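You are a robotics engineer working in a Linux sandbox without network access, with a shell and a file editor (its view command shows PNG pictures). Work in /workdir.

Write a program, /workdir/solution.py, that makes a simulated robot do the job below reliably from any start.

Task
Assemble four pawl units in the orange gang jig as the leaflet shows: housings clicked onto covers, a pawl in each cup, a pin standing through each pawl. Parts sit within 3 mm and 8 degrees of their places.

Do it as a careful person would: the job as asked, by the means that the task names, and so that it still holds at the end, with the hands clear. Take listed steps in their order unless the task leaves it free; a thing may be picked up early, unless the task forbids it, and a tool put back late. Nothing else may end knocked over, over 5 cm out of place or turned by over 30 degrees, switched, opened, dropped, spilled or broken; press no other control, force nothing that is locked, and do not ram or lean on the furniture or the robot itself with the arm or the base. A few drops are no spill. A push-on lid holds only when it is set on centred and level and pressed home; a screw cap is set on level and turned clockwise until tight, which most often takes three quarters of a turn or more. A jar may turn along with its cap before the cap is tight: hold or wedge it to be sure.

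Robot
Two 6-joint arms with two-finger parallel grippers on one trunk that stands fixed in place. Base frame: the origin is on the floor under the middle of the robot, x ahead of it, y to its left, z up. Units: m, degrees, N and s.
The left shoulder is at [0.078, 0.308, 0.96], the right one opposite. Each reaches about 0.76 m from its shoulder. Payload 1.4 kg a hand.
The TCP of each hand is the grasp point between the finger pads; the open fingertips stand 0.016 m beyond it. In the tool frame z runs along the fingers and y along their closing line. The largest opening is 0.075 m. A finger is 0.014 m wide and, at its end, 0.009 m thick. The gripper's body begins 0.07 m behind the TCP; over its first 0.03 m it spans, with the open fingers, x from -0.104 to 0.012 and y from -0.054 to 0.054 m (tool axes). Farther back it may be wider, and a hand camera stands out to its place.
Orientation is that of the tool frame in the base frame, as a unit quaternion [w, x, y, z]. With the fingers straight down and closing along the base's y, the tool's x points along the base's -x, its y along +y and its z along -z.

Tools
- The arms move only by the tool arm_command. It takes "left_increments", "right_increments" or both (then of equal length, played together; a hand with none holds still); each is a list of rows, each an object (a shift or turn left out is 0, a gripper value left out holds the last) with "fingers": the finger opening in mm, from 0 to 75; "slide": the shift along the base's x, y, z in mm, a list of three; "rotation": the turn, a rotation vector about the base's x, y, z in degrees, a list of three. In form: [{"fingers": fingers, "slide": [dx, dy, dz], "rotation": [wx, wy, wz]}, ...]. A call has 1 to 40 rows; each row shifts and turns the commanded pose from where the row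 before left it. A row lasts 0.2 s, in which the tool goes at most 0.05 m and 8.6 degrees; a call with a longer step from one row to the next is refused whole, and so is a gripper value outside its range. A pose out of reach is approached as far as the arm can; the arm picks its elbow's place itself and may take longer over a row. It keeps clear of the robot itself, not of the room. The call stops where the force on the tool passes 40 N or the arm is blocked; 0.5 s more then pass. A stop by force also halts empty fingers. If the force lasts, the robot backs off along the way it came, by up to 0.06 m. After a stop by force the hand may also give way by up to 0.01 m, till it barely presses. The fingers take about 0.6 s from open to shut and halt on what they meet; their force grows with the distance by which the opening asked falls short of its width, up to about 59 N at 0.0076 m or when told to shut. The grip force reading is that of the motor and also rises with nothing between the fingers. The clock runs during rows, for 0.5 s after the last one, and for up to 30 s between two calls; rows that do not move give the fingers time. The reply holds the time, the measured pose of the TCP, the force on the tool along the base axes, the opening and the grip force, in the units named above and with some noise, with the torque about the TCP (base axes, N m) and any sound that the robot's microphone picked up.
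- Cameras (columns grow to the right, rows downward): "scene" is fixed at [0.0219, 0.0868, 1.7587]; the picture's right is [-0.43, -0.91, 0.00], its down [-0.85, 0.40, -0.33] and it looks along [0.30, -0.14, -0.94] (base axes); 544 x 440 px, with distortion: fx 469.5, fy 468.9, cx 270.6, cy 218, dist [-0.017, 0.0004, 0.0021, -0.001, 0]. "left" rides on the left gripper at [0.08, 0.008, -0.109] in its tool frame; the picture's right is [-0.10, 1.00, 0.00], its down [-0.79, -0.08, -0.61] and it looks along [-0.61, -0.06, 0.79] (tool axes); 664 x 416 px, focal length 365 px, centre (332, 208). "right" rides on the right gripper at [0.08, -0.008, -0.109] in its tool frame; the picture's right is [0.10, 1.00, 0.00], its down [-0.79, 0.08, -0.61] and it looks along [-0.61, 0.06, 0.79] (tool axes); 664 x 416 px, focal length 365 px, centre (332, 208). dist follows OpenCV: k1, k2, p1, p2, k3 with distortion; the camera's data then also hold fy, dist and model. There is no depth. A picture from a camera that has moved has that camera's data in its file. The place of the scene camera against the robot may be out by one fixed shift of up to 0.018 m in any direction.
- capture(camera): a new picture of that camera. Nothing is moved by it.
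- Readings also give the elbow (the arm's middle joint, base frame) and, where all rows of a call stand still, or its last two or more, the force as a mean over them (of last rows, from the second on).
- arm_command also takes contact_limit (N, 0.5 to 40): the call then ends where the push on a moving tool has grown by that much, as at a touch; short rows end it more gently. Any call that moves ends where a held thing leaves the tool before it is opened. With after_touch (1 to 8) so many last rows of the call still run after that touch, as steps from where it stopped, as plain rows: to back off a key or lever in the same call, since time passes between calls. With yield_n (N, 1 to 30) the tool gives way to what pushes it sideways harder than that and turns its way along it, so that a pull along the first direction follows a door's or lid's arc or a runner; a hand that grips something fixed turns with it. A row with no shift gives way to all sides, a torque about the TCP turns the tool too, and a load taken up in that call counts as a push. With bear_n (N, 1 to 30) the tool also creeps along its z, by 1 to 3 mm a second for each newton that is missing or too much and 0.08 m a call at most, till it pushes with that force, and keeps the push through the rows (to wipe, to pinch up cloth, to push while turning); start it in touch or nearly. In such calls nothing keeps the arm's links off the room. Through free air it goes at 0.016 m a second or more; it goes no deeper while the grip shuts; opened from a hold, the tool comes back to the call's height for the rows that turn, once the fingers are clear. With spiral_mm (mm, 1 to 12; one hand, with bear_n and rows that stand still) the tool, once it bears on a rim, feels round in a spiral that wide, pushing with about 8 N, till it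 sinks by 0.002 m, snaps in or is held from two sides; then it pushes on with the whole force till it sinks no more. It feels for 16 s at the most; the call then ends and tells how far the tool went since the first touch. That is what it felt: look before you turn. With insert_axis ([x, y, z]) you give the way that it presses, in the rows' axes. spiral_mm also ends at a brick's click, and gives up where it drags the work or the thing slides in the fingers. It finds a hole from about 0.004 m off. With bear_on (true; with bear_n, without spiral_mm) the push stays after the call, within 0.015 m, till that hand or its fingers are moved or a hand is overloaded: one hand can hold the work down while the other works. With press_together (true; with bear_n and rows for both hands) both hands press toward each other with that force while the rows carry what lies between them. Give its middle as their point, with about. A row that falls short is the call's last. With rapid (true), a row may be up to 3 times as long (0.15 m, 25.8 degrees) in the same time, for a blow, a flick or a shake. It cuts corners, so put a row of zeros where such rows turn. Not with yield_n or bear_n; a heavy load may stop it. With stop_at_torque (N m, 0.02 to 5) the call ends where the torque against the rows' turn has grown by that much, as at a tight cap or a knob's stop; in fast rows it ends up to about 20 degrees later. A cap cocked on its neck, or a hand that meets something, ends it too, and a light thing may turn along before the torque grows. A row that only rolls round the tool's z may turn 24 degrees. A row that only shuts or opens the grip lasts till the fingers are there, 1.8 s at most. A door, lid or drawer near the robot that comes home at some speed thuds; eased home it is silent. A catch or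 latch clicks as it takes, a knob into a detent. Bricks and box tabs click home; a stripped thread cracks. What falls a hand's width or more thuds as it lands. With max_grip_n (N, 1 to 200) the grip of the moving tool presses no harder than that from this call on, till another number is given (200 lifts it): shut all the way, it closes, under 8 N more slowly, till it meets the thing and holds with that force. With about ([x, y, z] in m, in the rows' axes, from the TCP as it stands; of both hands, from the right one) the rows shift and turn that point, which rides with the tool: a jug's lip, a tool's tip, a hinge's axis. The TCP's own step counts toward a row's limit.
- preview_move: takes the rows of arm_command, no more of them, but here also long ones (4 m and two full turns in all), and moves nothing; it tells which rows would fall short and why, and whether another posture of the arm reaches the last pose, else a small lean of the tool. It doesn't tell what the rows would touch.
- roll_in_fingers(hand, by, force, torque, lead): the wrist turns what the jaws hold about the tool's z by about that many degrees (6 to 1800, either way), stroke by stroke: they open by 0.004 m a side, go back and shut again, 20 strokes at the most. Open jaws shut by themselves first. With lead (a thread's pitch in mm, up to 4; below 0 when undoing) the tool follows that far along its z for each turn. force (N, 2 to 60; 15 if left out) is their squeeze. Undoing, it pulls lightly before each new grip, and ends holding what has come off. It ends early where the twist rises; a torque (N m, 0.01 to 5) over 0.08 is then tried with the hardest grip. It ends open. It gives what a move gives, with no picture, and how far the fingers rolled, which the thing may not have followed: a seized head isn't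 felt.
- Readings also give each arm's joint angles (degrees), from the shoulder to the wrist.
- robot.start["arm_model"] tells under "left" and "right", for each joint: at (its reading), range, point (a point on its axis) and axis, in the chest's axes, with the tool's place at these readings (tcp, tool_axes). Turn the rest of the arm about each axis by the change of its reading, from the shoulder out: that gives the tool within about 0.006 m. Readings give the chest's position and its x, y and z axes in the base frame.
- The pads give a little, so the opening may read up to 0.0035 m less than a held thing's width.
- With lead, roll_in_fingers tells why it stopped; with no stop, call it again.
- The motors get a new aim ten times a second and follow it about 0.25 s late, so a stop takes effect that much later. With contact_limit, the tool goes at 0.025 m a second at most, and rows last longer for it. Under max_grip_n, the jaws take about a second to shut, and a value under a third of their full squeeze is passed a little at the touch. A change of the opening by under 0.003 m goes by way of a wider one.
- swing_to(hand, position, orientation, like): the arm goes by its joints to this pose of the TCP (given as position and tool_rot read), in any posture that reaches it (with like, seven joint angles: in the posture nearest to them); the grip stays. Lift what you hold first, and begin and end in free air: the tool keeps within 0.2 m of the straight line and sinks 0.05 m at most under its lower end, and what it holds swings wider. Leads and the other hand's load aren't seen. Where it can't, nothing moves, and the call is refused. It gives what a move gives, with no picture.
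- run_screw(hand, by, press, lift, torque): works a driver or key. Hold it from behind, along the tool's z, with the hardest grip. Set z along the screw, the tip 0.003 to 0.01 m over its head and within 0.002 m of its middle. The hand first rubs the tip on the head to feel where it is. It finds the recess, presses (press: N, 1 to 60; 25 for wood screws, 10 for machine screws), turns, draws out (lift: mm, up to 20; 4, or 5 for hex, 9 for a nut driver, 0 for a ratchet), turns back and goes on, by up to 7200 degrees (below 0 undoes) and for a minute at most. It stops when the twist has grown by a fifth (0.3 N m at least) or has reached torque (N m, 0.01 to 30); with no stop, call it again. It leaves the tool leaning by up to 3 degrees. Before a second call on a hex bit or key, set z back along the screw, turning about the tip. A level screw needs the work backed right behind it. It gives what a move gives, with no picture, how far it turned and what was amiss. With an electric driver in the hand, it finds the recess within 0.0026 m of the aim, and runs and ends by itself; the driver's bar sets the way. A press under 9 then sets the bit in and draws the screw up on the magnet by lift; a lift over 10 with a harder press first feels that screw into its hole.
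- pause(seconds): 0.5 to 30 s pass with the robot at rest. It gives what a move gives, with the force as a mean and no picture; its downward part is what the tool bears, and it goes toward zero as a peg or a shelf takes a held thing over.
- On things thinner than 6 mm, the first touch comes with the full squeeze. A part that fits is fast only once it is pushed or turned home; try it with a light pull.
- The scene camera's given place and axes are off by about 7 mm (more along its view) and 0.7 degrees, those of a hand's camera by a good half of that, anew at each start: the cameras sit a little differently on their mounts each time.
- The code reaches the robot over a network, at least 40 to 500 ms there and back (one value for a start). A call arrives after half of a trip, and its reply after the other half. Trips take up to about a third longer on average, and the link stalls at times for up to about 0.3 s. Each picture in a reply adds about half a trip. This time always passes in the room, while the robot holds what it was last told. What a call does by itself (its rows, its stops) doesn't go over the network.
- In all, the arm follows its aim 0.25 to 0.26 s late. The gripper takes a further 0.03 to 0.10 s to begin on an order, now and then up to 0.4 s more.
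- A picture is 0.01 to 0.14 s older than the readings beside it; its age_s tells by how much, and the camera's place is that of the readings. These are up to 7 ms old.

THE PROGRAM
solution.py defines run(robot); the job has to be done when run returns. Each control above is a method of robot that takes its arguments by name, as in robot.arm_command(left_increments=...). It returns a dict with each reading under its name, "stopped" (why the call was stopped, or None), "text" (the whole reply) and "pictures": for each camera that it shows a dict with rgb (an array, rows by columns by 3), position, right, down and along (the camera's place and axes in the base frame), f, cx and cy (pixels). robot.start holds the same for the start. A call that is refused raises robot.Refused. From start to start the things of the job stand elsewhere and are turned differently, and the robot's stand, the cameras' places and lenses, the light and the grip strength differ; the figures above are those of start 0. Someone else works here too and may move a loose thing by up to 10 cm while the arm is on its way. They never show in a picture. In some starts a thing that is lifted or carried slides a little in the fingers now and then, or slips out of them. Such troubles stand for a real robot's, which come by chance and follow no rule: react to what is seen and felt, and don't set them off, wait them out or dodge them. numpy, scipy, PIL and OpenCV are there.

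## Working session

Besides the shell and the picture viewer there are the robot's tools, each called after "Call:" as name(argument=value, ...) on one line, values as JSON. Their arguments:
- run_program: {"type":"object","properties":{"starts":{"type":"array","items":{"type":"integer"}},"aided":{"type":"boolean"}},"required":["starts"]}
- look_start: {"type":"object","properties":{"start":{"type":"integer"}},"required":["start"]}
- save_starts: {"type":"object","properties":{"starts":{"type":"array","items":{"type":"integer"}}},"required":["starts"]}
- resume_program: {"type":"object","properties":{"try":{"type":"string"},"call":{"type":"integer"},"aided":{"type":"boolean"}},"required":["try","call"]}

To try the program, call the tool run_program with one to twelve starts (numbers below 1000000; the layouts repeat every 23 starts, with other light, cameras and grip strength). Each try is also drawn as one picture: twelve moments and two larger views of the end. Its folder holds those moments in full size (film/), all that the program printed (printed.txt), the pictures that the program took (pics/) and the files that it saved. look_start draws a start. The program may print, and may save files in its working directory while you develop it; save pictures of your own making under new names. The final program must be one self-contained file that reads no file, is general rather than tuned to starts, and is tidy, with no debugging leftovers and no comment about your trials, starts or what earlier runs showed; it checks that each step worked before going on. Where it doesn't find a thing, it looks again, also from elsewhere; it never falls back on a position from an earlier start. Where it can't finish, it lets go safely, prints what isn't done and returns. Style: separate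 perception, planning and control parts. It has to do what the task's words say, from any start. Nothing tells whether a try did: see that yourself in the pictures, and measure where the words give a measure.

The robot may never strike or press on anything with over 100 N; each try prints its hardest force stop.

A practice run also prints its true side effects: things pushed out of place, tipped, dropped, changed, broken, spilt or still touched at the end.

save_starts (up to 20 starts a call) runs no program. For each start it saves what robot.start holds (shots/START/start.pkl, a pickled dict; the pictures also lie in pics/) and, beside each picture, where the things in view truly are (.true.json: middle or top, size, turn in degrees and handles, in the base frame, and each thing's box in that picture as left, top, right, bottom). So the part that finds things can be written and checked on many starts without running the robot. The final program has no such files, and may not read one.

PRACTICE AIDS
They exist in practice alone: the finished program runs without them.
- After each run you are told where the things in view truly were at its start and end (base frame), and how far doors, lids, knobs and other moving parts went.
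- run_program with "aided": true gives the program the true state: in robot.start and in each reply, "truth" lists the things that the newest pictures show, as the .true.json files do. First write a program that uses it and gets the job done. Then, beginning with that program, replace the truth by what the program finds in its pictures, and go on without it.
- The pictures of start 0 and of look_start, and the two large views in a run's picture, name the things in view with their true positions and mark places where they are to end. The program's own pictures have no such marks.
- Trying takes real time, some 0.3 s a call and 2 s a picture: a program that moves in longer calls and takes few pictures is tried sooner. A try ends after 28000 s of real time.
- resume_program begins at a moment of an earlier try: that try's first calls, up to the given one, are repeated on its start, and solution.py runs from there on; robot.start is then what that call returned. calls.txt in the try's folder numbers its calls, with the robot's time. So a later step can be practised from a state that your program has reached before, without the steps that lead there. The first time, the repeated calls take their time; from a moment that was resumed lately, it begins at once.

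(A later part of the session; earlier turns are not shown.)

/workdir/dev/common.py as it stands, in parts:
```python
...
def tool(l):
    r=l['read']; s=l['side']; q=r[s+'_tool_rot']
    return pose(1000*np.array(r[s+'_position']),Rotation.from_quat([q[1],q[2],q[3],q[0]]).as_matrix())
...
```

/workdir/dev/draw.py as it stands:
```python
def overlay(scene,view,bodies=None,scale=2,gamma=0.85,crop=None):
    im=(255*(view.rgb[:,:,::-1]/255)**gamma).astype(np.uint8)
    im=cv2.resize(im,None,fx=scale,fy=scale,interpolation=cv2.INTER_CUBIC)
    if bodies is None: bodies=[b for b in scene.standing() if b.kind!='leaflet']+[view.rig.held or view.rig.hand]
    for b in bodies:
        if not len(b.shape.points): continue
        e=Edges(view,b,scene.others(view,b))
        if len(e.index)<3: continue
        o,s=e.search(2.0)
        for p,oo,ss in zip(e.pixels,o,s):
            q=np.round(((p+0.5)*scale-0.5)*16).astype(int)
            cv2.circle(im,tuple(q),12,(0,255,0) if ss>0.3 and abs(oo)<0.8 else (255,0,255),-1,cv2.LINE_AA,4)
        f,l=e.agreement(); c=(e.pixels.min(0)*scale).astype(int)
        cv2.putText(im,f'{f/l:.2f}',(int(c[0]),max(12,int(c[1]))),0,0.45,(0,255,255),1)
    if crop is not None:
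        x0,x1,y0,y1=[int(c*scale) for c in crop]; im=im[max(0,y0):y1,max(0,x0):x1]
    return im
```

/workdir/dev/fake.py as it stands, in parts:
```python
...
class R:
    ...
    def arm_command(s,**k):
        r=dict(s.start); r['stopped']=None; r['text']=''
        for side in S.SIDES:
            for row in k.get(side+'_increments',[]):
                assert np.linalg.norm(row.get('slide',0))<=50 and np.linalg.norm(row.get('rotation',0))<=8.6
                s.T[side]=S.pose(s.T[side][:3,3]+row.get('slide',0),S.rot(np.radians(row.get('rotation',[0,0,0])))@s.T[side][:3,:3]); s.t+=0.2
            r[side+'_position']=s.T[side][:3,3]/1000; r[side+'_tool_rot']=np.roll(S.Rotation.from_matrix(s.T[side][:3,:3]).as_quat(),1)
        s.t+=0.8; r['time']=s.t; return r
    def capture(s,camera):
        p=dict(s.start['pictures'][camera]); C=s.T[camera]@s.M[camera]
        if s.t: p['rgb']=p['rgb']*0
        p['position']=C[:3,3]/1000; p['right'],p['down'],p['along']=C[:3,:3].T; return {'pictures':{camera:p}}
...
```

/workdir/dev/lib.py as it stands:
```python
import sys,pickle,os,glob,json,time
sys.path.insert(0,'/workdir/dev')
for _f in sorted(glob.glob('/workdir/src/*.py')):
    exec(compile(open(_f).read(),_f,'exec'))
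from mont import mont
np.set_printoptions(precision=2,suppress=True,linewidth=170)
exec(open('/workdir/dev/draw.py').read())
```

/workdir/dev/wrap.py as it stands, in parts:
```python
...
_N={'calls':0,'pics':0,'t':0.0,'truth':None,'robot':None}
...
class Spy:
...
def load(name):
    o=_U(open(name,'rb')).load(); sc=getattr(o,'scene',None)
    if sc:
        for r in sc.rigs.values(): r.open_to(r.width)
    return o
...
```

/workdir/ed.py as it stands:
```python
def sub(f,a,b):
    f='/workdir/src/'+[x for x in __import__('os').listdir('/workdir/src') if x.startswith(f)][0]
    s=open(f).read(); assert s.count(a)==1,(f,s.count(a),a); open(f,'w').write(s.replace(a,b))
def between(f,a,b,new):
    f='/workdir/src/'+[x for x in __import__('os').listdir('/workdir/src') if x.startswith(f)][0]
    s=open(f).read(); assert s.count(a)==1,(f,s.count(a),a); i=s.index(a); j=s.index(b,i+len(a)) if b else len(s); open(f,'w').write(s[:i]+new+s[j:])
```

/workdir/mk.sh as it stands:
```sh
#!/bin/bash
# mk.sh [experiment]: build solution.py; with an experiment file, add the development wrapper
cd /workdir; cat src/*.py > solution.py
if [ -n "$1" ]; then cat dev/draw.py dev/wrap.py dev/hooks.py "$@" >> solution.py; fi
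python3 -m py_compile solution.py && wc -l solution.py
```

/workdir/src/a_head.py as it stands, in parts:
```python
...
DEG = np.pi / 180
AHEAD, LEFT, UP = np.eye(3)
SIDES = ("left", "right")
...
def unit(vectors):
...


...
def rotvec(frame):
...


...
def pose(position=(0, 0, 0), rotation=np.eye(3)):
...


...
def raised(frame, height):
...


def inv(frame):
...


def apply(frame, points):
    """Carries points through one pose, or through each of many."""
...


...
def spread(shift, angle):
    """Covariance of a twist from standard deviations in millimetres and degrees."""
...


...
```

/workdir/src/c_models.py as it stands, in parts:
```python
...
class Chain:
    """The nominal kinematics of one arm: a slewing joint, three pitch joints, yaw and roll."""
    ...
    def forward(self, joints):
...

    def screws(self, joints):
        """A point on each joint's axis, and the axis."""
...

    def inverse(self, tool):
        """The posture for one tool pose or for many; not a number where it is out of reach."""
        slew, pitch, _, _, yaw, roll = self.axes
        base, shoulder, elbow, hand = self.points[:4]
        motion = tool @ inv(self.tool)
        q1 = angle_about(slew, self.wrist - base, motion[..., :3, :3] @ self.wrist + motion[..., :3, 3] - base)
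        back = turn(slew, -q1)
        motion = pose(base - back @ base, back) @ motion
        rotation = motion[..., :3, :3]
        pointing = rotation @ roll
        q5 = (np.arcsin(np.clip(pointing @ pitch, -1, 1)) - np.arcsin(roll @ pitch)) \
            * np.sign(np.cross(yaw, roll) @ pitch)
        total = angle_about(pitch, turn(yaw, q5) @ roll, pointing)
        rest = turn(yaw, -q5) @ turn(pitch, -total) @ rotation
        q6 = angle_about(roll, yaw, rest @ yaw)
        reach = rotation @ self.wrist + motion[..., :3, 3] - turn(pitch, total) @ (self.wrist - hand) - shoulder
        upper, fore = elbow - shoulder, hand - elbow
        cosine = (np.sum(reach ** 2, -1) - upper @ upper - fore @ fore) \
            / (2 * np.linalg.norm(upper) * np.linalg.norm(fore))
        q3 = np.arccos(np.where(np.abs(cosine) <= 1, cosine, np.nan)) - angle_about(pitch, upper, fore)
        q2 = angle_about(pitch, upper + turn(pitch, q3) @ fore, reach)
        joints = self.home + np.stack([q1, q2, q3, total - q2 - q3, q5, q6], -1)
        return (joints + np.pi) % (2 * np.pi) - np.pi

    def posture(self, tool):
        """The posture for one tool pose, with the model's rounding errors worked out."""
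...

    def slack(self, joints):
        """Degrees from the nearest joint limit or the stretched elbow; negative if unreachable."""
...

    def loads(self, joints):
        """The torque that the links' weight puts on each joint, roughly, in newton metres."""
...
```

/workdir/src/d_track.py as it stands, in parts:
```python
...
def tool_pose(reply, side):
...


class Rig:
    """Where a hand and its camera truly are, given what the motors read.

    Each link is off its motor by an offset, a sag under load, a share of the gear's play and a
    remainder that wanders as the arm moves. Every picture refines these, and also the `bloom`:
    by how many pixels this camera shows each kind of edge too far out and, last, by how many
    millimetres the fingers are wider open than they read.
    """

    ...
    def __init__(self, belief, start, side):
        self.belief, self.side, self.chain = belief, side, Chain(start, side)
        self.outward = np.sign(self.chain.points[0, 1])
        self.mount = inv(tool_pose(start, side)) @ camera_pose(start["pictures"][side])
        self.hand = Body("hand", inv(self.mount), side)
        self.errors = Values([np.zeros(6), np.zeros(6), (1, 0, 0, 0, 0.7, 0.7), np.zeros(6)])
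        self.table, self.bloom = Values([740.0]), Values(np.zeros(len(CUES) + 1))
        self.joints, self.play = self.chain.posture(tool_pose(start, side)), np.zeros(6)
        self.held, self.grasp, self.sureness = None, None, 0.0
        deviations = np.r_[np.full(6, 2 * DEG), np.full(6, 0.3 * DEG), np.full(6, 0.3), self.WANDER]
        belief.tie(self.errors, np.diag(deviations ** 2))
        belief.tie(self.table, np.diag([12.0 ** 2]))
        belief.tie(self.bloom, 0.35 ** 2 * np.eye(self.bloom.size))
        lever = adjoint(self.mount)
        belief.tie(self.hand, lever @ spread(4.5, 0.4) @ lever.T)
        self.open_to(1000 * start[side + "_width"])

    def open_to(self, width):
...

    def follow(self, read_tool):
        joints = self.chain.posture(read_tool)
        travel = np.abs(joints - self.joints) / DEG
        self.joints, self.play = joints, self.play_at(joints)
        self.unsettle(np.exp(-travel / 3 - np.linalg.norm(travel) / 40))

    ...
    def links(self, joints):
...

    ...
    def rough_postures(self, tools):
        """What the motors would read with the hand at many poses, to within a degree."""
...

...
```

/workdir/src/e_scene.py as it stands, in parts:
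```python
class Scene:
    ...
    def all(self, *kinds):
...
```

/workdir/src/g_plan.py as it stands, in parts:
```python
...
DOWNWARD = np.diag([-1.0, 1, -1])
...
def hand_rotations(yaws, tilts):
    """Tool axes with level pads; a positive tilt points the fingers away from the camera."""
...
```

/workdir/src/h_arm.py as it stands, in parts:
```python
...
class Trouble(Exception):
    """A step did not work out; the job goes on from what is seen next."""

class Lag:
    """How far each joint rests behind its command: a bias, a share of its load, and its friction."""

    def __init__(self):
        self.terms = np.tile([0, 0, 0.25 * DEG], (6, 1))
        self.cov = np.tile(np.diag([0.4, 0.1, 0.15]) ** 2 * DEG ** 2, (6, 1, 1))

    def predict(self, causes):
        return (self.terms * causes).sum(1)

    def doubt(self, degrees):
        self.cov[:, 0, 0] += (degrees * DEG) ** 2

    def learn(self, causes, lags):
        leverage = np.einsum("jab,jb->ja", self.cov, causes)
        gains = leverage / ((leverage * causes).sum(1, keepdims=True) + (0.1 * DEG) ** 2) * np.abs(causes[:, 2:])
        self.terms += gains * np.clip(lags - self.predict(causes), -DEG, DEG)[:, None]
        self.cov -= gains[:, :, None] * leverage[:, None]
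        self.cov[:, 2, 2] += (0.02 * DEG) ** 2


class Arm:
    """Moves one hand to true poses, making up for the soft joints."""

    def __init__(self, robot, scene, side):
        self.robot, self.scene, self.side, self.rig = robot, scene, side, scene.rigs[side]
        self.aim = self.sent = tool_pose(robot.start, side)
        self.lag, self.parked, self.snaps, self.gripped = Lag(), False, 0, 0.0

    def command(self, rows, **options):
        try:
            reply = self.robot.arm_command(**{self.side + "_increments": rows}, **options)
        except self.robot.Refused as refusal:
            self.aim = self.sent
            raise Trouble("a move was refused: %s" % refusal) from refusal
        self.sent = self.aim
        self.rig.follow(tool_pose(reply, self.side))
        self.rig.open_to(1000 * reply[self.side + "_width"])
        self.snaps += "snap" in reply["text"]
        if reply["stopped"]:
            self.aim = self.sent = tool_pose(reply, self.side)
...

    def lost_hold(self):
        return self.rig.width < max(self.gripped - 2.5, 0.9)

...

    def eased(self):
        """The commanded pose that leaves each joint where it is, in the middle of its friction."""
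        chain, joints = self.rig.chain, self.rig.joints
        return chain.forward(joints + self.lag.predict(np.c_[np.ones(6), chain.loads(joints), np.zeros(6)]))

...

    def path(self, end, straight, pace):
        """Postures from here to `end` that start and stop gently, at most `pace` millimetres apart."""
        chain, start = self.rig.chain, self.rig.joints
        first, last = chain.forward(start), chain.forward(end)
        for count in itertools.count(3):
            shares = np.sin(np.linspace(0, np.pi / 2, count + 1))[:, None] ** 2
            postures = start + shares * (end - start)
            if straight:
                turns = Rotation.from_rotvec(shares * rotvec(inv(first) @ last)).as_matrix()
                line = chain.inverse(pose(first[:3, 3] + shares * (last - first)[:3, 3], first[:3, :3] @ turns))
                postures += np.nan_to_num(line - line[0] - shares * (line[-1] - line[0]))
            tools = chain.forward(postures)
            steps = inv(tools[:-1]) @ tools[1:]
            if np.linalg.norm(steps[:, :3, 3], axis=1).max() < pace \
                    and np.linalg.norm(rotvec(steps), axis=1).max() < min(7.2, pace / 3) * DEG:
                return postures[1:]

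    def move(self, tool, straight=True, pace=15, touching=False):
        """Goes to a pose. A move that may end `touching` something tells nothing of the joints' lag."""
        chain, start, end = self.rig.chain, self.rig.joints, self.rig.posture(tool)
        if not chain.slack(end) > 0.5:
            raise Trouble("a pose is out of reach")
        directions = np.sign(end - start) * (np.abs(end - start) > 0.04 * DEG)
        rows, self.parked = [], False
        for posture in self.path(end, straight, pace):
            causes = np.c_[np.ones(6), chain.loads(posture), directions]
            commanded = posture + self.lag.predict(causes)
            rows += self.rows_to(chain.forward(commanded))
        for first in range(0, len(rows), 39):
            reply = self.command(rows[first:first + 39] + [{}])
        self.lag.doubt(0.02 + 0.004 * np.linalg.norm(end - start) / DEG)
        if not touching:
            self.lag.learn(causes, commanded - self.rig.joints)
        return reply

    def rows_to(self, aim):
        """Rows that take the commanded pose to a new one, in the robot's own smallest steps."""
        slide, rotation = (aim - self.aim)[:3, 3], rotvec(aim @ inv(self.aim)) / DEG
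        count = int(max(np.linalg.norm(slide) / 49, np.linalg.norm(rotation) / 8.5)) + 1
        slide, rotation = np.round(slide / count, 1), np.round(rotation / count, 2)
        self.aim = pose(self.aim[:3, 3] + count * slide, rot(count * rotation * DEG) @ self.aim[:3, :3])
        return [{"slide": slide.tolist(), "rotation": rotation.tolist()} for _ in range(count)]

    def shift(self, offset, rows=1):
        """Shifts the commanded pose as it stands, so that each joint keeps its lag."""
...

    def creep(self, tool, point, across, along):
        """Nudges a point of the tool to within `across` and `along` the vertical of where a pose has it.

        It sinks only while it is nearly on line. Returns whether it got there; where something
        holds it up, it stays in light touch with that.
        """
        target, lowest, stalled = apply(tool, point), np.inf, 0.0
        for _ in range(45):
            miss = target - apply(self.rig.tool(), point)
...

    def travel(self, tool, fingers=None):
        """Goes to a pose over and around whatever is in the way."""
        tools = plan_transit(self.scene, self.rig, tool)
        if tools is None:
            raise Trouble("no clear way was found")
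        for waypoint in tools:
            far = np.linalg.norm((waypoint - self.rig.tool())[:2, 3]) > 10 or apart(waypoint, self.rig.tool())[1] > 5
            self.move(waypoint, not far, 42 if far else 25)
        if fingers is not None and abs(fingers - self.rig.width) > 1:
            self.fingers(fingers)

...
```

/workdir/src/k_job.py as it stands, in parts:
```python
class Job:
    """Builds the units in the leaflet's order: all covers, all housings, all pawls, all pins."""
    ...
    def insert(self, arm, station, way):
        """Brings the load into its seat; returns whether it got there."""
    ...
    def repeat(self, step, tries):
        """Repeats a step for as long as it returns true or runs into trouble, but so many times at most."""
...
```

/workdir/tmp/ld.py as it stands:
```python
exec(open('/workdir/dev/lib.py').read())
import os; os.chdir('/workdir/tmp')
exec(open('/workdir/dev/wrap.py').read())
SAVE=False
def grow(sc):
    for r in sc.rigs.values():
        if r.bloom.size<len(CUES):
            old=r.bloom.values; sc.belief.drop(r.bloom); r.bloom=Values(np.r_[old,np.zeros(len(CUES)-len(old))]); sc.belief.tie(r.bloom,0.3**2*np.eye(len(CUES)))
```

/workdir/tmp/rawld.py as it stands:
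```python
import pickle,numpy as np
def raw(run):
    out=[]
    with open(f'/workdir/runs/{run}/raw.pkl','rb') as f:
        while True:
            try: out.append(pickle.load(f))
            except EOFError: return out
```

```bash
cd /workdir && cat > dev/x9.py <<'E'
def run(robot):
    J=Job(Spy(robot)); L=J.lookout; rng=np.random.default_rng(1)
    r=robot.capture(camera='left'); print([k for k in r])
    try:
        for side in SIDES:
            arm=L.arms[side]; rig=arm.rig; o=rig.outward
            _N['tag']='first'; arm.command([{}]*2); arm.shift(np.array([0.1,0,0]))
            for k in range(14):
                while True:
                    T=pose((rng.uniform(250,560),o*rng.uniform(-60,400),rng.uniform(110,150)),hand_rotations(rng.uniform(-70,70),rng.uniform(-10,25)))
                    if rig.chain.slack(rig.rough_postures(T))>8 and T[0,3]<520: break
                _N['tag']='go'; arm.move(T,False,42)
                for j in range(9):
                    d=rng.choice([-1,1],6)*rng.uniform(0.9,1.3,6)*DEG*(1 if j%2 else 1)
                    _N['tag']='step'
                    c=rig.joints+d+arm.lag.predict(np.c_[np.ones(6),rig.chain.loads(rig.joints),np.sign(d)])
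                    arm.command(arm.rows_to(pose((0,0,0))@rig.chain.forward((rig.joints+c)/2))+arm.rows_to(rig.chain.forward(c))+[{}])
            arm.move(pose((270,o*450,240),DOWNWARD),False,42)
    except Exception: traceback.print_exc()
E
./mk.sh dev/x9.py
```

```text
2660 solution.py
```

Call:
run_program(starts=[70,48])

```text
start 70: the program ran to its end; ended at 521 s after 287 calls; force stops 0; side effects: none; picture: runs/033_start70/film.png
truly, at the start (base frame, m): small cover middle [0.503, -0.093, 0.75], turned 12.0 degrees; hub pawl middle [0.606, 0.349, 0.755], turned -94.0 degrees; pivot pin middle [0.595, -0.084, 0.76], turned -90.0 degrees; small cover middle [0.372, -0.157, 0.75], turned 15.0 degrees; hub pawl middle [0.596, 0.31, 0.761], turned -50.0 degrees; pivot pin middle [0.595, -0.128, 0.76], turned -90.0 degrees; small cover middle [0.495, -0.205, 0.75], turned -21.0 degrees; hub pawl middle [0.597, 0.268, 0.761], turned -10.0 degrees; pivot pin middle [0.595, -0.172, 0.76], turned -90.0 degrees; small cover middle [0.662, -0.306, 0.75], turned 23.0 degrees; hub pawl middle [0.612, 0.216, 0.752], turned 57.0 degrees; small housing middle [0.391, 0.248, 0.757], turned -99.0 degrees; small housing middle [0.377, 0.35, 0.757], turned 6.0 degrees; small housing middle [0.516, 0.301, 0.757], turned -3.0 degrees; small housing middle [0.466, 0.455, 0.757], turned 18.0 degrees
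truly, at the end (base frame, m): small cover middle [0.503, -0.093, 0.75], turned 12.0 degrees; hub pawl middle [0.606, 0.349, 0.755], turned -94.0 degrees; small cover middle [0.372, -0.157, 0.75], turned 15.0 degrees; hub pawl middle [0.596, 0.31, 0.761], turned -50.0 degrees; small cover middle [0.495, -0.205, 0.75], turned -21.0 degrees; hub pawl middle [0.597, 0.268, 0.761], turned -10.0 degrees; small cover middle [0.662, -0.306, 0.75], turned 23.0 degrees; hub pawl middle [0.612, 0.216, 0.752], turned 57.0 degrees; small housing middle [0.391, 0.248, 0.757], turned -99.0 degrees; small housing middle [0.377, 0.35, 0.757], turned 6.0 degrees; small housing middle [0.516, 0.301, 0.757], turned -3.0 degrees; small housing middle [0.466, 0.455, 0.757], turned 18.0 degrees
['stopped', 'text', 'taken', 'pictures']

start 48: the program ran to its end; ended at 432 s after 287 calls; force stops 0; side effects: none; picture: runs/033_start48/film.png
truly, at the start (base frame, m): small cover middle [0.25, -0.191, 0.75], turned 7.0 degrees; hub pawl middle [0.495, 0.254, 0.761], turned -90.0 degrees; small cover middle [0.283, -0.315, 0.75], turned 78.0 degrees; hub pawl middle [0.496, 0.21, 0.761], turned -50.0 degrees; pivot pin middle [0.495, -0.228, 0.76], turned -90.0 degrees; small cover middle [0.483, -0.083, 0.75], turned 86.0 degrees; hub pawl middle [0.497, 0.168, 0.761], turned -10.0 degrees; pivot pin middle [0.495, -0.272, 0.76], turned -90.0 degrees; small cover middle [0.401, -0.3, 0.75], turned 98.0 degrees; hub pawl middle [0.486, 0.132, 0.753], turned 10.0 degrees; small housing middle [0.348, 0.326, 0.757], turned -17.0 degrees; small housing middle [0.26, 0.165, 0.757], turned 79.0 degrees; small housing middle [0.495, 0.015, 0.757], turned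 -4.0 degrees; small housing middle [0.478, 0.357, 0.757], turned 59.0 degrees
truly, at the end (base frame, m): small cover middle [0.25, -0.191, 0.75], turned 7.0 degrees; hub pawl middle [0.495, 0.254, 0.761], turned -90.0 degrees; pivot pin middle [0.495, -0.184, 0.76], turned -90.0 degrees; small cover middle [0.283, -0.315, 0.75], turned 78.0 degrees; hub pawl middle [0.496, 0.21, 0.761], turned -50.0 degrees; small cover middle [0.483, -0.083, 0.75], turned 86.0 degrees; hub pawl middle [0.497, 0.168, 0.761], turned -10.0 degrees; small cover middle [0.401, -0.3, 0.75], turned 98.0 degrees; hub pawl middle [0.486, 0.132, 0.753], turned 10.0 degrees; small housing middle [0.348, 0.326, 0.757], turned -17.0 degrees; small housing middle [0.26, 0.165, 0.757], turned 79.0 degrees; small housing middle [0.495, 0.015, 0.757], turned -4.0 degrees; small housing middle [0.478, 0.357, 0.757], turned 59.0 degrees
['stopped', 'text', 'taken', 'pictures']
```

```bash
cd /workdir && cat > tmp/t8.py <<'E'
exec(open('/workdir/tmp/ld.py').read()); exec(open('/workdir/tmp/rawld.py').read())
for run,st in (('033_start70',1),('033_start48',2)):
  R=raw(run)
  for side in SIDES:
    ch=Chain(pickle.load(open(f'/workdir/shots/{st}/start.pkl','rb')),side)
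    D=[r for r in R if r['side']==side]
    print(run,side,'first',[(r['qc']/DEG-np.delete(r['qa'],2)).round(2) for r in D[:2]])
    qa=np.array([np.delete(r['qa'],2) for r in D]); qc=np.degrees([r['qc'] for r in D]); dq=np.diff(qa,axis=0); qa=qa[1:]; qc=qc[1:]
    step=np.array([r['tag']=='step' for r in D[1:]])
    loads=np.array([ch.loads(q*DEG) for q in qa]); lag=qc-qa
    Ji=[]
    for q in qa:
        p,a=ch.screws(q*DEG); t=ch.forward(q*DEG)[:3,3]; Ji.append(np.linalg.inv(np.c_[np.cross(a,t-p),a].T)/DEG)
    Ji=np.array(Ji)
    res=np.full(lag.shape,np.nan)
    for j in range(6):
        k=step&(np.abs(dq[:,j])>0.25); s=np.sign(dq[k,j]); L=loads[k,j]
        out=[]
        for name,A in (('b,l,f',np.c_[0*s+1,L,s]),('l,f',np.c_[L,s]),('b,l,f,f|l|',np.c_[0*s+1,L,s,s*np.abs(L)]),('l,f,cart',np.c_[L,s,Ji[k,j,:3]])):
            x=np.linalg.lstsq(A,lag[k,j],rcond=1e-3)[0]; e=lag[k,j]-A@x; out.append(f'{name} {x.round(2)} s={e.std():.3f}')
            if name=='b,l,f': res[k,j]=e
        print(' q',j+1,k.sum(),'load',L.min().round(1),L.max().round(1),' | '.join(out))
    k=np.isfinite(res).all(1); n=np.array([np.linalg.solve(Ji[i],res[i]) for i in np.nonzero(k)[0]])
    print(' cart noise',n[:,:3].std(0),n[:,3:].std(0)/DEG); print(np.corrcoef(res[k].T).round(1))
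    print(' lag1 autocorr',[round(np.corrcoef(res[k][1:,j],res[k][:-1,j])[0,1],2) for j in range(6)])
E
python3 tmp/t8.py
```

```text
033_start70 left first [array([-0.1 ,  0.07, -0.04,  0.08,  0.03,  0.02]), array([-0.09,  0.09, -0.06,  0.09,  0.03,  0.03])]
 q 1 126 load 0.0 0.0 b,l,f [0.13 0.   0.2 ] s=0.529 | l,f [0.   0.19] s=0.529 | b,l,f,f|l| [0.13 0.   0.2  0.  ] s=0.529 | l,f,cart [ 0.    0.19  1.05 -0.96  0.  ] s=0.518
 q 2 123 load 2.9 12.0 b,l,f [-0.08 -0.01  0.26] s=0.509 | l,f [-0.02  0.26] s=0.510 | b,l,f,f|l| [-0.09 -0.01  0.29 -0.  ] s=0.509 | l,f,cart [-0.09  0.32  4.9   0.73  5.16] s=0.438
 q 3 124 load 4.3 5.8 b,l,f [ 1.86 -0.34 -0.  ] s=0.754 | l,f [0.03 0.01] s=0.764 | b,l,f,f|l| [ 1.97 -0.36 -0.7   0.14] s=0.752 | l,f,cart [0.18 0.05 1.97 2.17 1.92] s=0.688
 q 4 124 load -0.2 1.3 b,l,f [-0.63  3.44  0.28] s=0.892 | l,f [2.3  0.16] s=0.940 | b,l,f,f|l| [-0.52  2.58  0.79 -1.68] s=0.820 | l,f,cart [ 3.63  0.29 -0.32  0.1  -3.09] s=0.867
 q 5 125 load -0.5 0.4 b,l,f [-0.    7.97  0.22] s=0.802 | l,f [7.97 0.22] s=0.802 | b,l,f,f|l| [ 0.04  4.61  0.44 -4.53] s=0.741 | l,f,cart [ 7.93  0.22 -6.08 -1.06 -0.  ] s=0.797
 q 6 122 load -0.0 0.0 b,l,f [-0.02 78.44  0.21] s=0.262 | l,f [80.73  0.22] s=0.262 | b,l,f,f|l| [ -0.01  46.17   0.31 -72.16] s=0.243 | l,f,cart [83.72  0.22  0.49  0.03  0.  ] s=0.261
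 cart noise [5.03 2.86 1.98] [0.74 1.02 0.28]
[[ 1.  -0.   0.1  0.5  0.5  0.5]
 [-0.   1.  -0.7 -0.   0.1 -0.1]
 [ 0.1 -0.7  1.   0.1  0.1  0.2]
 [ 0.5 -0.   0.1  1.   0.4  0.1]
 [ 0.5  0.1  0.1  0.4  1.   0.2]
 [ 0.5 -0.1  0.2  0.1  0.2  1. ]]
 lag1 autocorr [np.float64(0.67), np.float64(0.57), np.float64(0.74), np.float64(0.81), np.float64(0.73), np.float64(0.38)]
033_start70 right first [array([ 0.08,  0.06,  0.01, -0.06, -0.02, -0.05]), array([ 0.07,  0.08, -0.02, -0.05, -0.02, -0.06])]
 q 1 127 load 0.0 0.0 b,l,f [0.03 0.   0.14] s=0.249 | l,f [0.   0.14] s=0.249 | b,l,f,f|l| [0.03 0.   0.14 0.  ] s=0.249 | l,f,cart [ 0.    0.14 -0.92  0.08 -0.  ] s=0.243
 q 2 127 load 3.4 12.0 b,l,f [ 0.29 -0.04  0.39] s=0.181 | l,f [-0.    0.38] s=0.197 | b,l,f,f|l| [ 0.25 -0.03  0.28  0.01] s=0.178 | l,f,cart [-0.02  0.38 -0.04  0.33 -1.81] s=0.178
 q 3 125 load 4.4 5.9 b,l,f [-0.6   0.11  0.21] s=0.261 | l,f [-0.01  0.2 ] s=0.263 | b,l,f,f|l| [-0.63  0.11  0.76 -0.11] s=0.259 | l,f,cart [-0.09  0.22 -0.45  0.14 -2.13] s=0.238
 q 4 127 load -0.3 1.0 b,l,f [-0.   -0.06  0.23] s=0.201 | l,f [-0.07  0.23] s=0.201 | b,l,f,f|l| [-0.   -0.05  0.19  0.1 ] s=0.199 | l,f,cart [-0.07  0.23 -0.28  0.26  0.06] s=0.199
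 q 5 127 load -0.1 0.3 b,l,f [ 0.01 -0.24  0.24] s=0.163 | l,f [-0.21  0.24] s=0.164 | b,l,f,f|l| [ 0.01 -0.21  0.23  0.13] s=0.163 | l,f,cart [-0.22  0.24 -0.11  0.26 -0.  ] s=0.163
 q 6 127 load -0.0 0.0 b,l,f [0.02 6.69 0.19] s=0.165 | l,f [0.96 0.19] s=0.165 | b,l,f,f|l| [  0.02   1.54   0.22 -17.47] s=0.164 | l,f,cart [10.69  0.2  -0.41  0.11  0.  ] s=0.163
 cart noise [1.04 1.35 0.92] [0.16 0.18 0.23]
[[ 1.  -0.  -0.  -0.  -0.4  0.4]
 [-0.   1.  -0.7  0.5  0.1  0. ]
 [-0.  -0.7  1.  -0.7 -0.1 -0. ]
 [-0.   0.5 -0.7  1.   0.1 -0. ]
 [-0.4  0.1 -0.1  0.1  1.   0. ]
 [ 0.4  0.  -0.  -0.   0.   1. ]]
 lag1 autocorr [np.float64(0.05), np.float64(0.06), np.float64(0.19), np.float64(0.0), np.float64(-0.09), np.float64(0.1)]
033_start48 left first [array([-0.02,  0.01, -0.04,  0.01,  0.01, -0.01]), array([-0.01,  0.02, -0.06,  0.01,  0.01, -0.  ])]
 q 1 127 load 0.0 0.0 b,l,f [-0.   0.   0.2] s=0.102 | l,f [0.  0.2] s=0.102 | b,l,f,f|l| [-0.   0.   0.2  0. ] s=0.102 | l,f,cart [ 0.    0.2   0.4  -0.07 -0.  ] s=0.099
 q 2 127 load 2.9 12.0 b,l,f [-0.08  0.01  0.36] s=0.178 | l,f [0.   0.36] s=0.180 | b,l,f,f|l| [-0.06  0.01  0.18  0.02] s=0.167 | l,f,cart [-0.02  0.37  1.18 -0.28  1.44] s=0.170
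 q 3 127 load 4.2 5.7 b,l,f [ 0.34 -0.1   0.19] s=0.181 | l,f [-0.03  0.19] s=0.182 | b,l,f,f|l| [ 0.32 -0.09  0.48 -0.06] s=0.180 | l,f,cart [ 0.03  0.2   0.59 -0.03  0.65] s=0.169
 q 4 127 load -0.2 0.7 b,l,f [ 0.09 -0.17  0.21] s=0.162 | l,f [0.04 0.22] s=0.167 | b,l,f,f|l| [ 0.09 -0.17  0.21 -0.01] s=0.162 | l,f,cart [-0.17  0.21  0.47 -0.02  0.27] s=0.156
 q 5 127 load -0.2 0.2 b,l,f [-0.   -0.18  0.26] s=0.109 | l,f [-0.18  0.26] s=0.109 | b,l,f,f|l| [-0.01 -0.18  0.27 -0.07] s=0.109 | l,f,cart [-0.23  0.26  1.64 -0.38  0.  ] s=0.109
 q 6 127 load -0.0 0.0 b,l,f [-0.03  2.42  0.23] s=0.146 | l,f [2.18 0.23] s=0.146 | b,l,f,f|l| [-0.03  2.27  0.23 -0.16] s=0.146 | l,f,cart [ 8.13  0.23  0.47  0.05 -0.  ] s=0.146
 cart noise [0.61 0.51 0.78] [0.12 0.18 0.13]
[[ 1.   0.  -0.1 -0.   0.5  0.5]
 [ 0.   1.  -0.6  0.5 -0.1  0. ]
 [-0.1 -0.6  1.  -0.7 -0.  -0.2]
 [-0.   0.5 -0.7  1.  -0.   0. ]
 [ 0.5 -0.1 -0.  -0.   1.   0.3]
 [ 0.5  0.  -0.2  0.   0.3  1. ]]
 lag1 autocorr [np.float64(0.02), np.float64(0.13), np.float64(0.1), np.float64(0.0), np.float64(-0.02), np.float64(-0.07)]
033_start48 right first [array([ 0.1 ,  0.03, -0.14,  0.06,  0.03, -0.01]), array([ 0.1 ,  0.05, -0.16,  0.07,  0.03, -0.02])]
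 q 1 127 load 0.0 0.0 b,l,f [0.05 0.   0.15] s=0.102 | l,f [0.   0.15] s=0.102 | b,l,f,f|l| [0.05 0.   0.15 0.  ] s=0.102 | l,f,cart [ 0.    0.15  0.15  0.38 -0.  ] s=0.099
 q 2 127 load 3.5 11.8 b,l,f [ 0.02 -0.    0.36] s=0.188 | l,f [-0.    0.36] s=0.188 | b,l,f,f|l| [-0.08  0.01  0.06  0.04] s=0.168 | l,f,cart [-0.01  0.36  0.12  0.46 -0.52] s=0.185
 q 3 127 load 4.4 5.8 b,l,f [-0.01 -0.01  0.22] s=0.204 | l,f [-0.01  0.22] s=0.204 | b,l,f,f|l| [-0.01 -0.01  0.44 -0.04] s=0.204 | l,f,cart [-0.02  0.22  0.28  0.26 -0.97] s=0.199
 q 4 127 load -0.3 1.0 b,l,f [ 0.   -0.03  0.21] s=0.178 | l,f [-0.02  0.21] s=0.178 | b,l,f,f|l| [ 0.   -0.03  0.2   0.03] s=0.177 | l,f,cart [ 0.01  0.21  0.28  0.13 -0.19] s=0.175
 q 5 127 load -0.1 0.3 b,l,f [ 0.02 -0.28  0.27] s=0.128 | l,f [-0.24  0.27] s=0.128 | b,l,f,f|l| [ 0.02 -0.27  0.26  0.03] s=0.128 | l,f,cart [-0.33  0.26  1.18  0.91 -0.  ] s=0.125
 q 6 127 load -0.0 0.0 b,l,f [ 0.03 -4.28  0.19] s=0.133 | l,f [-12.11   0.19] s=0.133 | b,l,f,f|l| [ 0.04  1.37  0.17 17.68] s=0.131 | l,f,cart [-10.67   0.19   0.24   0.24   0.  ] s=0.131
 cart noise [0.6  0.53 0.82] [0.13 0.18 0.13]
[[ 1.   0.1 -0.1  0.1  0.7  0.4]
 [ 0.1  1.  -0.7  0.5  0.1  0.1]
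 [-0.1 -0.7  1.  -0.7 -0.1 -0.2]
 [ 0.1  0.5 -0.7  1.   0.1  0.1]
 [ 0.7  0.1 -0.1  0.1  1.   0.4]
 [ 0.4  0.1 -0.2  0.1  0.4  1. ]]
 lag1 autocorr [np.float64(0.08), np.float64(0.0), np.float64(0.17), np.float64(0.01), np.float64(0.09), np.float64(0.14)]
```

```bash
cd /workdir && grep TEXT runs/033_start70/log.txt | cut -c1-300; cat > tmp/t9.py <<'E'
exec(open('/workdir/tmp/ld.py').read()); exec(open('/workdir/tmp/rawld.py').read())
R=raw('033_start70')
for side in SIDES:
  D=[r for r in R if r['side']==side]
  for i in range(2,len(D)-2,10):
    P=D[i+1:i+10]
    e=np.array([np.r_[(r['aim']-r['read'])[:3,3],rotvec(r['aim']@inv(r['read']))/DEG] for r in P])
    print(side,D[i]['n'],D[i]['rows'],D[i]['read'][:3,3].round(),np.delete(D[i]['qa'],2),e.mean(0),np.mean([r['F'] for r in P],0))
E
python3 tmp/t9.py
```

```text
[110 199s] TEXT None | left hand out of reach, approached as far as the arm can: row 1 (row 1: the arm would meet the robot's body; short by 0.007 m and 2.0 degrees) / left joints allow a turn about the tool's z of: [20.0, 0.0]
left 3 15 [409. 376. 857.] [-16.9  29.2  96.1  53.9  91.   45.8] [-0.84  0.02 -0.57 -0.13  0.24 -0.02] [ 0.23  0.02 -0.11]
left 13 23 [304. 122. 849.] [ 35.8  18.8 112.9  44.1  90.2   2.5] [ 1.01  0.69  0.36 -0.01 -0.06  0.06] [ 0.93 -0.69  0.  ]
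left 23 16 [403. 388. 861.] [-16.1  26.6  98.5  49.5  91.4  18.9] [ 0.94  0.44  1.36  0.07 -0.28 -0.02] [-0.16 -0.03  0.01]
left 33 22 [258. 320. 854.] [-13.2 -14.7 146.6  39.3  67.6 -68.7] [ 0.48 -0.61  0.08 -0.16 -0.01 -0.07] [-0.14  0.24  0.2 ]
left 43 20 [302. 162. 863.] [ 26.6   9.5 120.9  44.6  95.1  43.4] [ 0.92  0.58  1.27  0.05 -0.15 -0.06] [-0.42 -0.06 -0.34]
left 53 16 [293. 195. 874.] [ 24.4  -2.7 131.2  37.8  83.3 -26.8] [ 0.46 -0.27  0.34 -0.01 -0.03 -0.06] [-0.34  0.08  0.02]
left 63 19 [436. 172. 868.] [15.  37.  80.9 60.7 90.9 41.4] [-0.89  0.48 -1.42  0.02  0.34 -0.07] [-0.63  0.1   0.4 ]
left 73 11 [516. 367. 887.] [-8.5 50.  53.4 69.6 90.7  4.5] [ 0.9  -0.52 -0.6   0.09  0.01 -0.03] [-0.38  0.06  0.18]
left 83 17 [353. 396. 886.] [-11.1  14.4 109.8  55.9  88.8 -69.5] [-0.48  0.54 -0.08  0.1   0.17 -0.01] [ 0.03  0.13 -0.21]
left 93 28 [502. 152. 860.] [14.6 48.4 62.7 67.7 94.1 80.1] [ 0.76 -0.66  1.19 -0.12 -0.19 -0.06] [ 0.01 -0.17 -0.09]
left 103 20 [264. 295. 860.] [  2.6  -9.  140.2  38.7  86.2 -20.8] [-5.92  0.12 -2.26  0.67  1.34 -0.05] [1.19 0.36 0.34]
left 113 8 [427. 196. 863.] [ 15.1  20.3 107.7  32.4  85.9  -9.5] [-15.5    0.12  -4.01   2.38   3.27  -0.36] [0.44 0.22 0.29]
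left 123 19 [372. 128. 871.] [ 35.4  19.6 106.7  48.8 118.   79.4] [-15.44   2.3   -5.63  -2.57   3.15   0.6 ] [-0.01 -0.17 -0.13]
left 133 25 [390. 302. 878.] [ -3.3   9.5 117.6  37.1  74.3 -41.7] [-15.26   1.16  -4.41   2.87   2.76  -0.72] [ 0.37 -0.07 -0.63]
right 146 11 [450. -91. 860.] [25.3 42.8 72.1 62.3 96.2 67.6] [ 0.52  0.5   3.17  0.19 -0.37  0.08] [ 1.01  0.48 -0.18]
right 156 18 [357. -37. 851.] [ 41.9  22.1 108.9  26.1  93.1   7.8] [-0.16  0.56  0.47  0.07  0.05  0.15] [-0.61 -0.39 -0.08]
right 166 17 [ 260. -295.  880.] [ -1.6  -8.4 134.9  47.6  93.3  27. ] [ 0.69 -0.87  0.88 -0.13 -0.08  0.06] [-0.51 -0.01 -0.54]
right 176 22 [ 378. -158.  881.] [ 28.7  28.1  92.2  60.6  90.6 -36.6] [-0.64 -0.56  0.02 -0.16  0.08  0.06] [ 0.26 -0.02 -0.14]
right 186 16 [ 311. -126.  854.] [ 34.9  10.1 122.6  33.6  96.6  24.5] [ 1.28  0.82  1.54  0.15 -0.46 -0.04] [ 0.13  0.3  -0.08]
right 196 12 [ 264. -345.  889.] [ -7.    1.  125.2  56.   91.  -22.6] [ 1.01  0.41 -0.38  0.07 -0.18  0.06] [-0.19 -0.32 -0.11]
right 206 7 [ 439. -362.  874.] [-10.7  23.7  99.5  46.   74.7 -54.1] [-0.31  0.52 -0.    0.21  0.07  0.01] [-0.23 -0.12 -0.3 ]
right 216 22 [303.  50. 872.] [49.3 35.6 82.5 62.  89.8 97.8] [ 0.92  0.18  0.58  0.2  -0.1  -0.1 ] [0.32 0.44 0.04]
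right 226 21 [354. -39. 883.] [41.3 29.1 89.2 51.2 91.   6.1] [ 0.34  1.53  1.49  0.13 -0.19  0.1 ] [-0.51 -0.67 -0.14]
right 236 25 [ 498. -102.  863.] [17.1 53.3 55.1 72.2 84.1 85.9] [ 0.31  0.41  1.88  0.26 -0.18 -0.15] [-0.16  0.04 -0.49]
right 246 21 [ 332. -349.  861.] [-11.8  -4.  137.4  23.6  83.  -16.6] [-0.19 -0.23 -0.28 -0.06 -0.1   0.02] [ 0.64  0.1  -0.1 ]
right 256 15 [ 429. -357.  875.] [ -8.9  23.2  99.6  47.1 100.   43.9] [ 0.06 -0.43  2.04 -0.05 -0.25 -0.08] [ 0.18 -0.02 -0.21]
right 266 31 [ 427. -362.  871.] [-13.1  24.1  99.4  53.5  67.8 -81. ] [ 0.67  0.72  1.    0.   -0.19  0.07] [ 0.21 -0.37 -0.17]
right 276 30 [457. -87. 886.] [20.5 48.3 58.9 74.8 83.3 71.6] [-0.1   0.89  2.04  0.23 -0.24  0.12] [-0.56 -0.37 -0.26]
```

```bash
cd /workdir && cp -r src src_bak3 && cat > tmp/e1.py <<'E'
import sys; sys.path.insert(0,'/workdir')
from ed import *
sub('c_','''    def inverse(self, tool):''','''    def jacobian(self, joints, point=(0, 0, 0)):
        """How a point of the tool shifts and how the tool turns with each joint, in the base's axes."""
        points, axes = self.screws(joints)
        return np.c_[np.cross(axes, apply(self.forward(joints), point) - points), axes].T

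    def fitted(self, tool, angles):
        """The posture that best agrees with rounded readings of the tool's pose and of the joints."""
        guess, weights = self.forward(angles), np.repeat([DEG, 1], 3)
        misses = np.r_[(tool - guess)[:3, 3], rotvec(tool @ inv(guess))]
        rows = self.jacobian(angles) * weights[:, None]
        return angles + np.linalg.solve(rows.T @ rows + np.eye(6), rows.T @ (misses * weights))

    def inverse(self, tool):''')
sub('d_','''class Rig:''','''def joint_angles(reply, side):
    return np.delete(reply[side + "_joint angles"], 2) * DEG


class Rig:''')
sub('d_','''        self.joints, self.play = self.chain.posture(tool_pose(start, side)), np.zeros(6)
''','''        self.angles, self.play = joint_angles(start, side), np.zeros(6)
        self.joints = self.chain.fitted(tool_pose(start, side), self.angles)
''')
sub('d_','''    def follow(self, read_tool):
        joints = self.chain.posture(read_tool)
''','''    def read(self, reply):
        self.angles = joint_angles(reply, self.side)
        self.follow(tool_pose(reply, self.side))
        self.open_to(1000 * reply[self.side + "_width"])

    def follow(self, read_tool):
        joints = self.chain.fitted(read_tool, self.angles)
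''')
between('h_','class Lag:','    def lost_hold','''class Lag:
    """How far the joints rest behind their command.

    Its terms are an offset of the commanded pose as it is reckoned here, each joint's friction, and
    the friction's growth with load. The robot scatters each call's command anew.
    """

    SCATTER = spread(0.55, 0.13)

    def __init__(self, chain):
        self.chain = chain
        self.terms = np.r_[np.zeros(6), 0.16, 0.18, 0.22, 0.22, 0.25, 0.2, 0, 0.024, np.zeros(4)] * DEG
        self.cov = np.diag(np.repeat([0, 0.06 * DEG, 0.008 * DEG], 6) ** 2)
        self.doubt(0.2, 0.05)

    def doubt(self, shift, angle):
        self.cov[:6, :6] += spread(shift, angle)

    def causes(self, joints, directions):
        return np.c_[np.linalg.inv(self.chain.jacobian(joints)), np.diag(directions),
                     np.diag(directions * np.abs(self.chain.loads(joints)))]

    def predict(self, joints, directions):
        """The lag of joints that have moved in the given directions; with none, the middle of their friction."""
        return self.causes(joints, directions) @ self.terms

    def learn(self, joints, steps, lags):
        """Takes in the lags of the joints that have clearly moved."""
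        moved = np.abs(steps) > 0.5 * DEG
        causes = self.causes(joints, np.sign(steps))[moved]
        noise = causes[:, :6] @ self.SCATTER @ causes[:, :6].T + (0.08 * DEG) ** 2 * np.eye(len(causes))
        gain = self.cov @ causes.T @ np.linalg.inv(causes @ self.cov @ causes.T + noise)
        self.terms += gain @ np.clip(lags[moved] - causes @ self.terms, -DEG, DEG)
        self.cov -= gain @ causes @ self.cov
        self.doubt(0.03, 0.01)


class Arm:
    """Moves one hand to true poses, making up for the soft joints."""

    SHOULDER, WRIST = 1, [3, 4]

    def __init__(self, robot, scene, side):
        self.robot, self.scene, self.side, self.rig = robot, scene, side, scene.rigs[side]
        self.aim = self.sent = tool_pose(robot.start, side)
        self.lag, self.parked, self.snaps, self.gripped = Lag(self.rig.chain), False, 0, 0.0

    def command(self, rows, **options):
        try:
            reply = self.robot.arm_command(**{self.side + "_increments": rows}, **options)
        except self.robot.Refused as refusal:
            self.aim = self.sent
            raise Trouble("a move was refused: %s" % refusal) from refusal
        self.sent = self.aim
        self.rig.read(reply)
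        self.snaps += "snap" in reply["text"]
        if reply["stopped"] or "out of reach" in reply["text"]:
            self.aim = self.sent = tool_pose(reply, self.side)
            self.lag.doubt(3, 0.5)
            raise Trouble("the arm was stopped: %s" % (reply["stopped"] or "out of reach"))
        return reply

''')
between('h_','    def eased(self):','    def path(','''    def aim_for(self, joints, directions):
        return self.rig.chain.forward(joints + self.lag.predict(joints, directions))

    def nudge(self, steps, rows=(), **options):
        """Moves some joints a little, and leaves the others in the middle of their friction."""
        self.command(self.rows_to(self.aim_for(self.rig.joints + steps, np.sign(steps))) + list(rows), **options)

    def fingers(self, width, **options):
        self.nudge(np.zeros(6), [{"fingers": float(width)}], **options)

''')
between('h_','        rows, self.parked = [], False','    def rows_to','''        rows = [row for posture in self.path(end, straight, pace)
                for row in self.rows_to(self.aim_for(posture, directions))]
        commanded, self.parked = end + self.lag.predict(end, directions), False
        for first in range(0, len(rows), 39):
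            reply = self.command(rows[first:first + 39] + [{}])
        if not touching:
            self.lag.learn(end, end - start, commanded - self.rig.joints)
        return reply

''')
between('h_','    def creep(','    def travel(','''    def levers(self, point):
        """How far a point of the tool shifts with each joint."""
        return self.rig.chain.jacobian(self.rig.links(self.rig.joints), point)[:3]

    def centre(self, target, point, across):
        """Turns the wrist till the shoulder alone would swing a point of the tool within `across` of a target."""
        tries = 0
        for _ in range(12):
            levers, miss = self.levers(point), target - apply(self.rig.tool(), point)
            wrist = np.linalg.solve(levers[:, [self.SHOULDER, *self.WRIST]], miss)[1:]
            offs = np.abs(wrist) * np.linalg.norm(levers[:, self.WRIST], axis=0)
            if np.linalg.norm(offs) < across or tries > 5:
                break
            steps, before = np.zeros(6), self.rig.joints
            steps[self.WRIST] = (offs > 0.6 * across) * (0.7 * wrist + 0.05 * DEG * tries * np.sign(wrist))
            self.nudge(steps)
            tries = 0 if (self.rig.joints - before) @ unit(steps) > 0.06 * DEG else tries + 1

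    def swing(self, level, point, along):
        """Moves the shoulder alone till a point of the tool is within `along` of a level.

        Returns whether it got there; where something holds it up, it stays in light touch with that.
        """
        lead = 0.0
        for _ in range(14):
            miss = level - apply(self.rig.tool(), point)[2]
            if abs(miss) < along or lead > 3.5:
                break
            self.nudge(np.eye(6)[self.SHOULDER] * (0.6 * miss + lead * np.sign(miss)) / self.levers(point)[2, self.SHOULDER])
            left = level - apply(self.rig.tool(), point)[2]
            lead = 0.0 if abs(left - miss) > 0.7 else lead + 0.25 + lead / 2
        return lead <= 3.5

    def creep(self, tool, point, across, along):
        """Brings a point of the tool to within `across` and `along` the vertical of where a pose has it.

        Each joint's friction makes a short move by all of them stray, so wrist and shoulder take
        turns. Returns whether nothing held the hand up.
        """
        target = apply(tool, point)
        for _ in range(10):
            height = apply(self.rig.tool(), point)[2] - target[2]
            if abs(height) < along:
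                break
            drop = height / np.ceil(abs(height) / 3.5)
            self.centre(target + (height - drop / 2) * UP, point, max(across, 0.8))
            if not self.swing(target[2] + height - drop, point, along if drop == height else 1.5):
                return False
        self.centre(np.r_[target[:2], apply(self.rig.tool(), point)[2]], point, across)
        return True

''')
E
python3 tmp/e1.py && cat > dev/x10.py <<'E'
def run(robot):
    J=Job(Spy(robot)); L=J.lookout; rng=np.random.default_rng(1); pt=35*UP; S=[]
    try:
        for side in SIDES:
            arm=L.arms[side]; rig=arm.rig; o=rig.outward
            for P,tl in (((330,200),0),((450,100),0),((330,-50),0),((560,120),24),((400,300),10),((360,30),8)):
                T=pose((P[0],o*P[1],100),hand_rotations(rng.uniform(-40,40),tl))
                _N['tag']='go'; arm.move(raised(T,40),False,42)
                for k in range(3):
                    _N['tag']='go'; arm.move(raised(T,14),pace=7); arm.move(raised(T,3),pace=7)
                    e0=apply(rig.tool(),pt)-apply(T,pt); n=_N['calls']; _N['tag']='creep'
                    arm.creep(T,pt,0.6,0.9); e1=apply(rig.tool(),pt)-apply(T,pt); n1=_N['calls']-n
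                    _N['tag']='fing'; arm.fingers(20+10*k); e2=apply(rig.tool(),pt)-apply(T,pt)
                    n=_N['calls']; _N['tag']='creep'; arm.creep(raised(T,-8),pt,0.6,0.9); e3=apply(rig.tool(),pt)-apply(raised(T,-8),pt)
                    print(side,P,'q3',round(rig.joints[2]/DEG),'move',e0-3*UP,'creep',n1,e1,'fing',e2-e1,'plunge',_N['calls']-n,e3)
            print(arm.lag.terms[:3],arm.lag.terms[3:]/DEG)
            arm.move(pose((270,o*450,240),DOWNWARD),False,42)
    except Exception: traceback.print_exc()
E
./mk.sh dev/x10.py
```

```text
2717 solution.py
```

Call:
run_program(starts=[70])

```text
start 70: the program ran to its end; ended at 147 s after 115 calls; force stops 0; side effects: none; picture: runs/034_start70/film.png
truly, at the start (base frame, m): small cover middle [0.503, -0.093, 0.75], turned 12.0 degrees; hub pawl middle [0.606, 0.349, 0.755], turned -94.0 degrees; pivot pin middle [0.595, -0.084, 0.76], turned -90.0 degrees; small cover middle [0.372, -0.157, 0.75], turned 15.0 degrees; hub pawl middle [0.596, 0.31, 0.761], turned -50.0 degrees; pivot pin middle [0.595, -0.128, 0.76], turned -90.0 degrees; small cover middle [0.495, -0.205, 0.75], turned -21.0 degrees; hub pawl middle [0.597, 0.268, 0.761], turned -10.0 degrees; pivot pin middle [0.595, -0.172, 0.76], turned -90.0 degrees; small cover middle [0.662, -0.306, 0.75], turned 23.0 degrees; hub pawl middle [0.612, 0.216, 0.752], turned 57.0 degrees; small housing middle [0.391, 0.248, 0.757], turned -99.0 degrees; small housing middle [0.377, 0.35, 0.757], turned 6.0 degrees; small housing middle [0.516, 0.301, 0.757], turned -3.0 degrees; small housing middle [0.466, 0.455, 0.757], turned 18.0 degrees
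truly, at the end (base frame, m): small cover middle [0.503, -0.093, 0.75], turned 12.0 degrees; hub pawl middle [0.606, 0.349, 0.755], turned -94.0 degrees; small cover middle [0.372, -0.157, 0.75], turned 15.0 degrees; hub pawl middle [0.596, 0.31, 0.761], turned -50.0 degrees; pivot pin middle [0.595, -0.128, 0.76], turned -90.0 degrees; small cover middle [0.495, -0.205, 0.75], turned -21.0 degrees; hub pawl middle [0.597, 0.268, 0.761], turned -10.0 degrees; pivot pin middle [0.595, -0.172, 0.76], turned -90.0 degrees; small cover middle [0.662, -0.306, 0.75], turned 23.0 degrees; hub pawl middle [0.612, 0.216, 0.752], turned 57.0 degrees; small housing middle [0.391, 0.248, 0.757], turned -99.0 degrees; small housing middle [0.377, 0.35, 0.757], turned 6.0 degrees; small housing middle [0.516, 0.301, 0.757], turned -3.0 degrees; small housing middle [0.466, 0.455, 0.757], turned 18.0 degrees; leaflet middle [0.739, 0.03, 0.873], turned -90.0 degrees
left (330, 200) q3 113 move [-0.44 -0.12 -0.49] creep 2 [-0.36 -0.06  0.9 ] fing [-0.04  0.07  0.3 ] plunge 12 [-0.58 -0.16  0.71]
left (330, 200) q3 115 move [-1.11  0.23 -0.33] creep 8 [-0.71  0.37 -0.98] fing [-0.33  0.06  0.1 ] plunge 11 [-0.52  0.27 -0.03]
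left (330, 200) q3 114 move [-0.98 -0.12 -0.49] creep 9 [ 0.27 -0.12 -0.59] fing [0.03 0.03 0.01] plunge 7 [-0.3   0.31  0.89]
left (450, 100) q3 69 move [-1.45  0.3  -2.14] creep 2 [ 0.07 -0.23  0.16] fing [-1.18  0.45 -0.23] plunge 9 [-0.41  0.16 -0.04]
left (450, 100) q3 72 move [ 0.56  0.1  -0.54] creep 10 [ 0.42 -0.09 -0.4 ] fing [-0.4   0.01 -0.26] plunge 11 [ 0.07  0.07 -1.57]
left (450, 100) q3 70 move [-0.32 -0.96  0.43] creep 7 [-0.74  0.43 -0.61] fing [-0.14  0.08  0.01] plunge 6 [ 0.52 -0.03  1.32]
Traceback (most recent call last):
  File "solution.py", line 2707, in run
    _N['tag']='go'; arm.move(raised(T,40),False,42)
                    ~~~~~~~~^^^^^^^^^^^^^^^^^^^^^^^
  File "solution.py", line 2629, in _move
    p0=s.rig.tool()[:3,3]; r=_mv(s,tool,*a,**k); T=s.rig.tool()
                             ~~~^^^^^^^^^^^^^^^
  File "solution.py", line 1961, in move
    reply = self.command(rows[first:first + 39] + [{}])
  File "solution.py", line 2658, in _command
    aim=s.aim; r=_cmd(s,rows,**o)
                 ~~~~^^^^^^^^^^^^
  File "solution.py", line 1915, in command
    raise Trouble("the arm was stopped: %s" % (reply["stopped"] or "out of reach"))
<run_path>.Trouble: the arm was stopped: out of reach
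```

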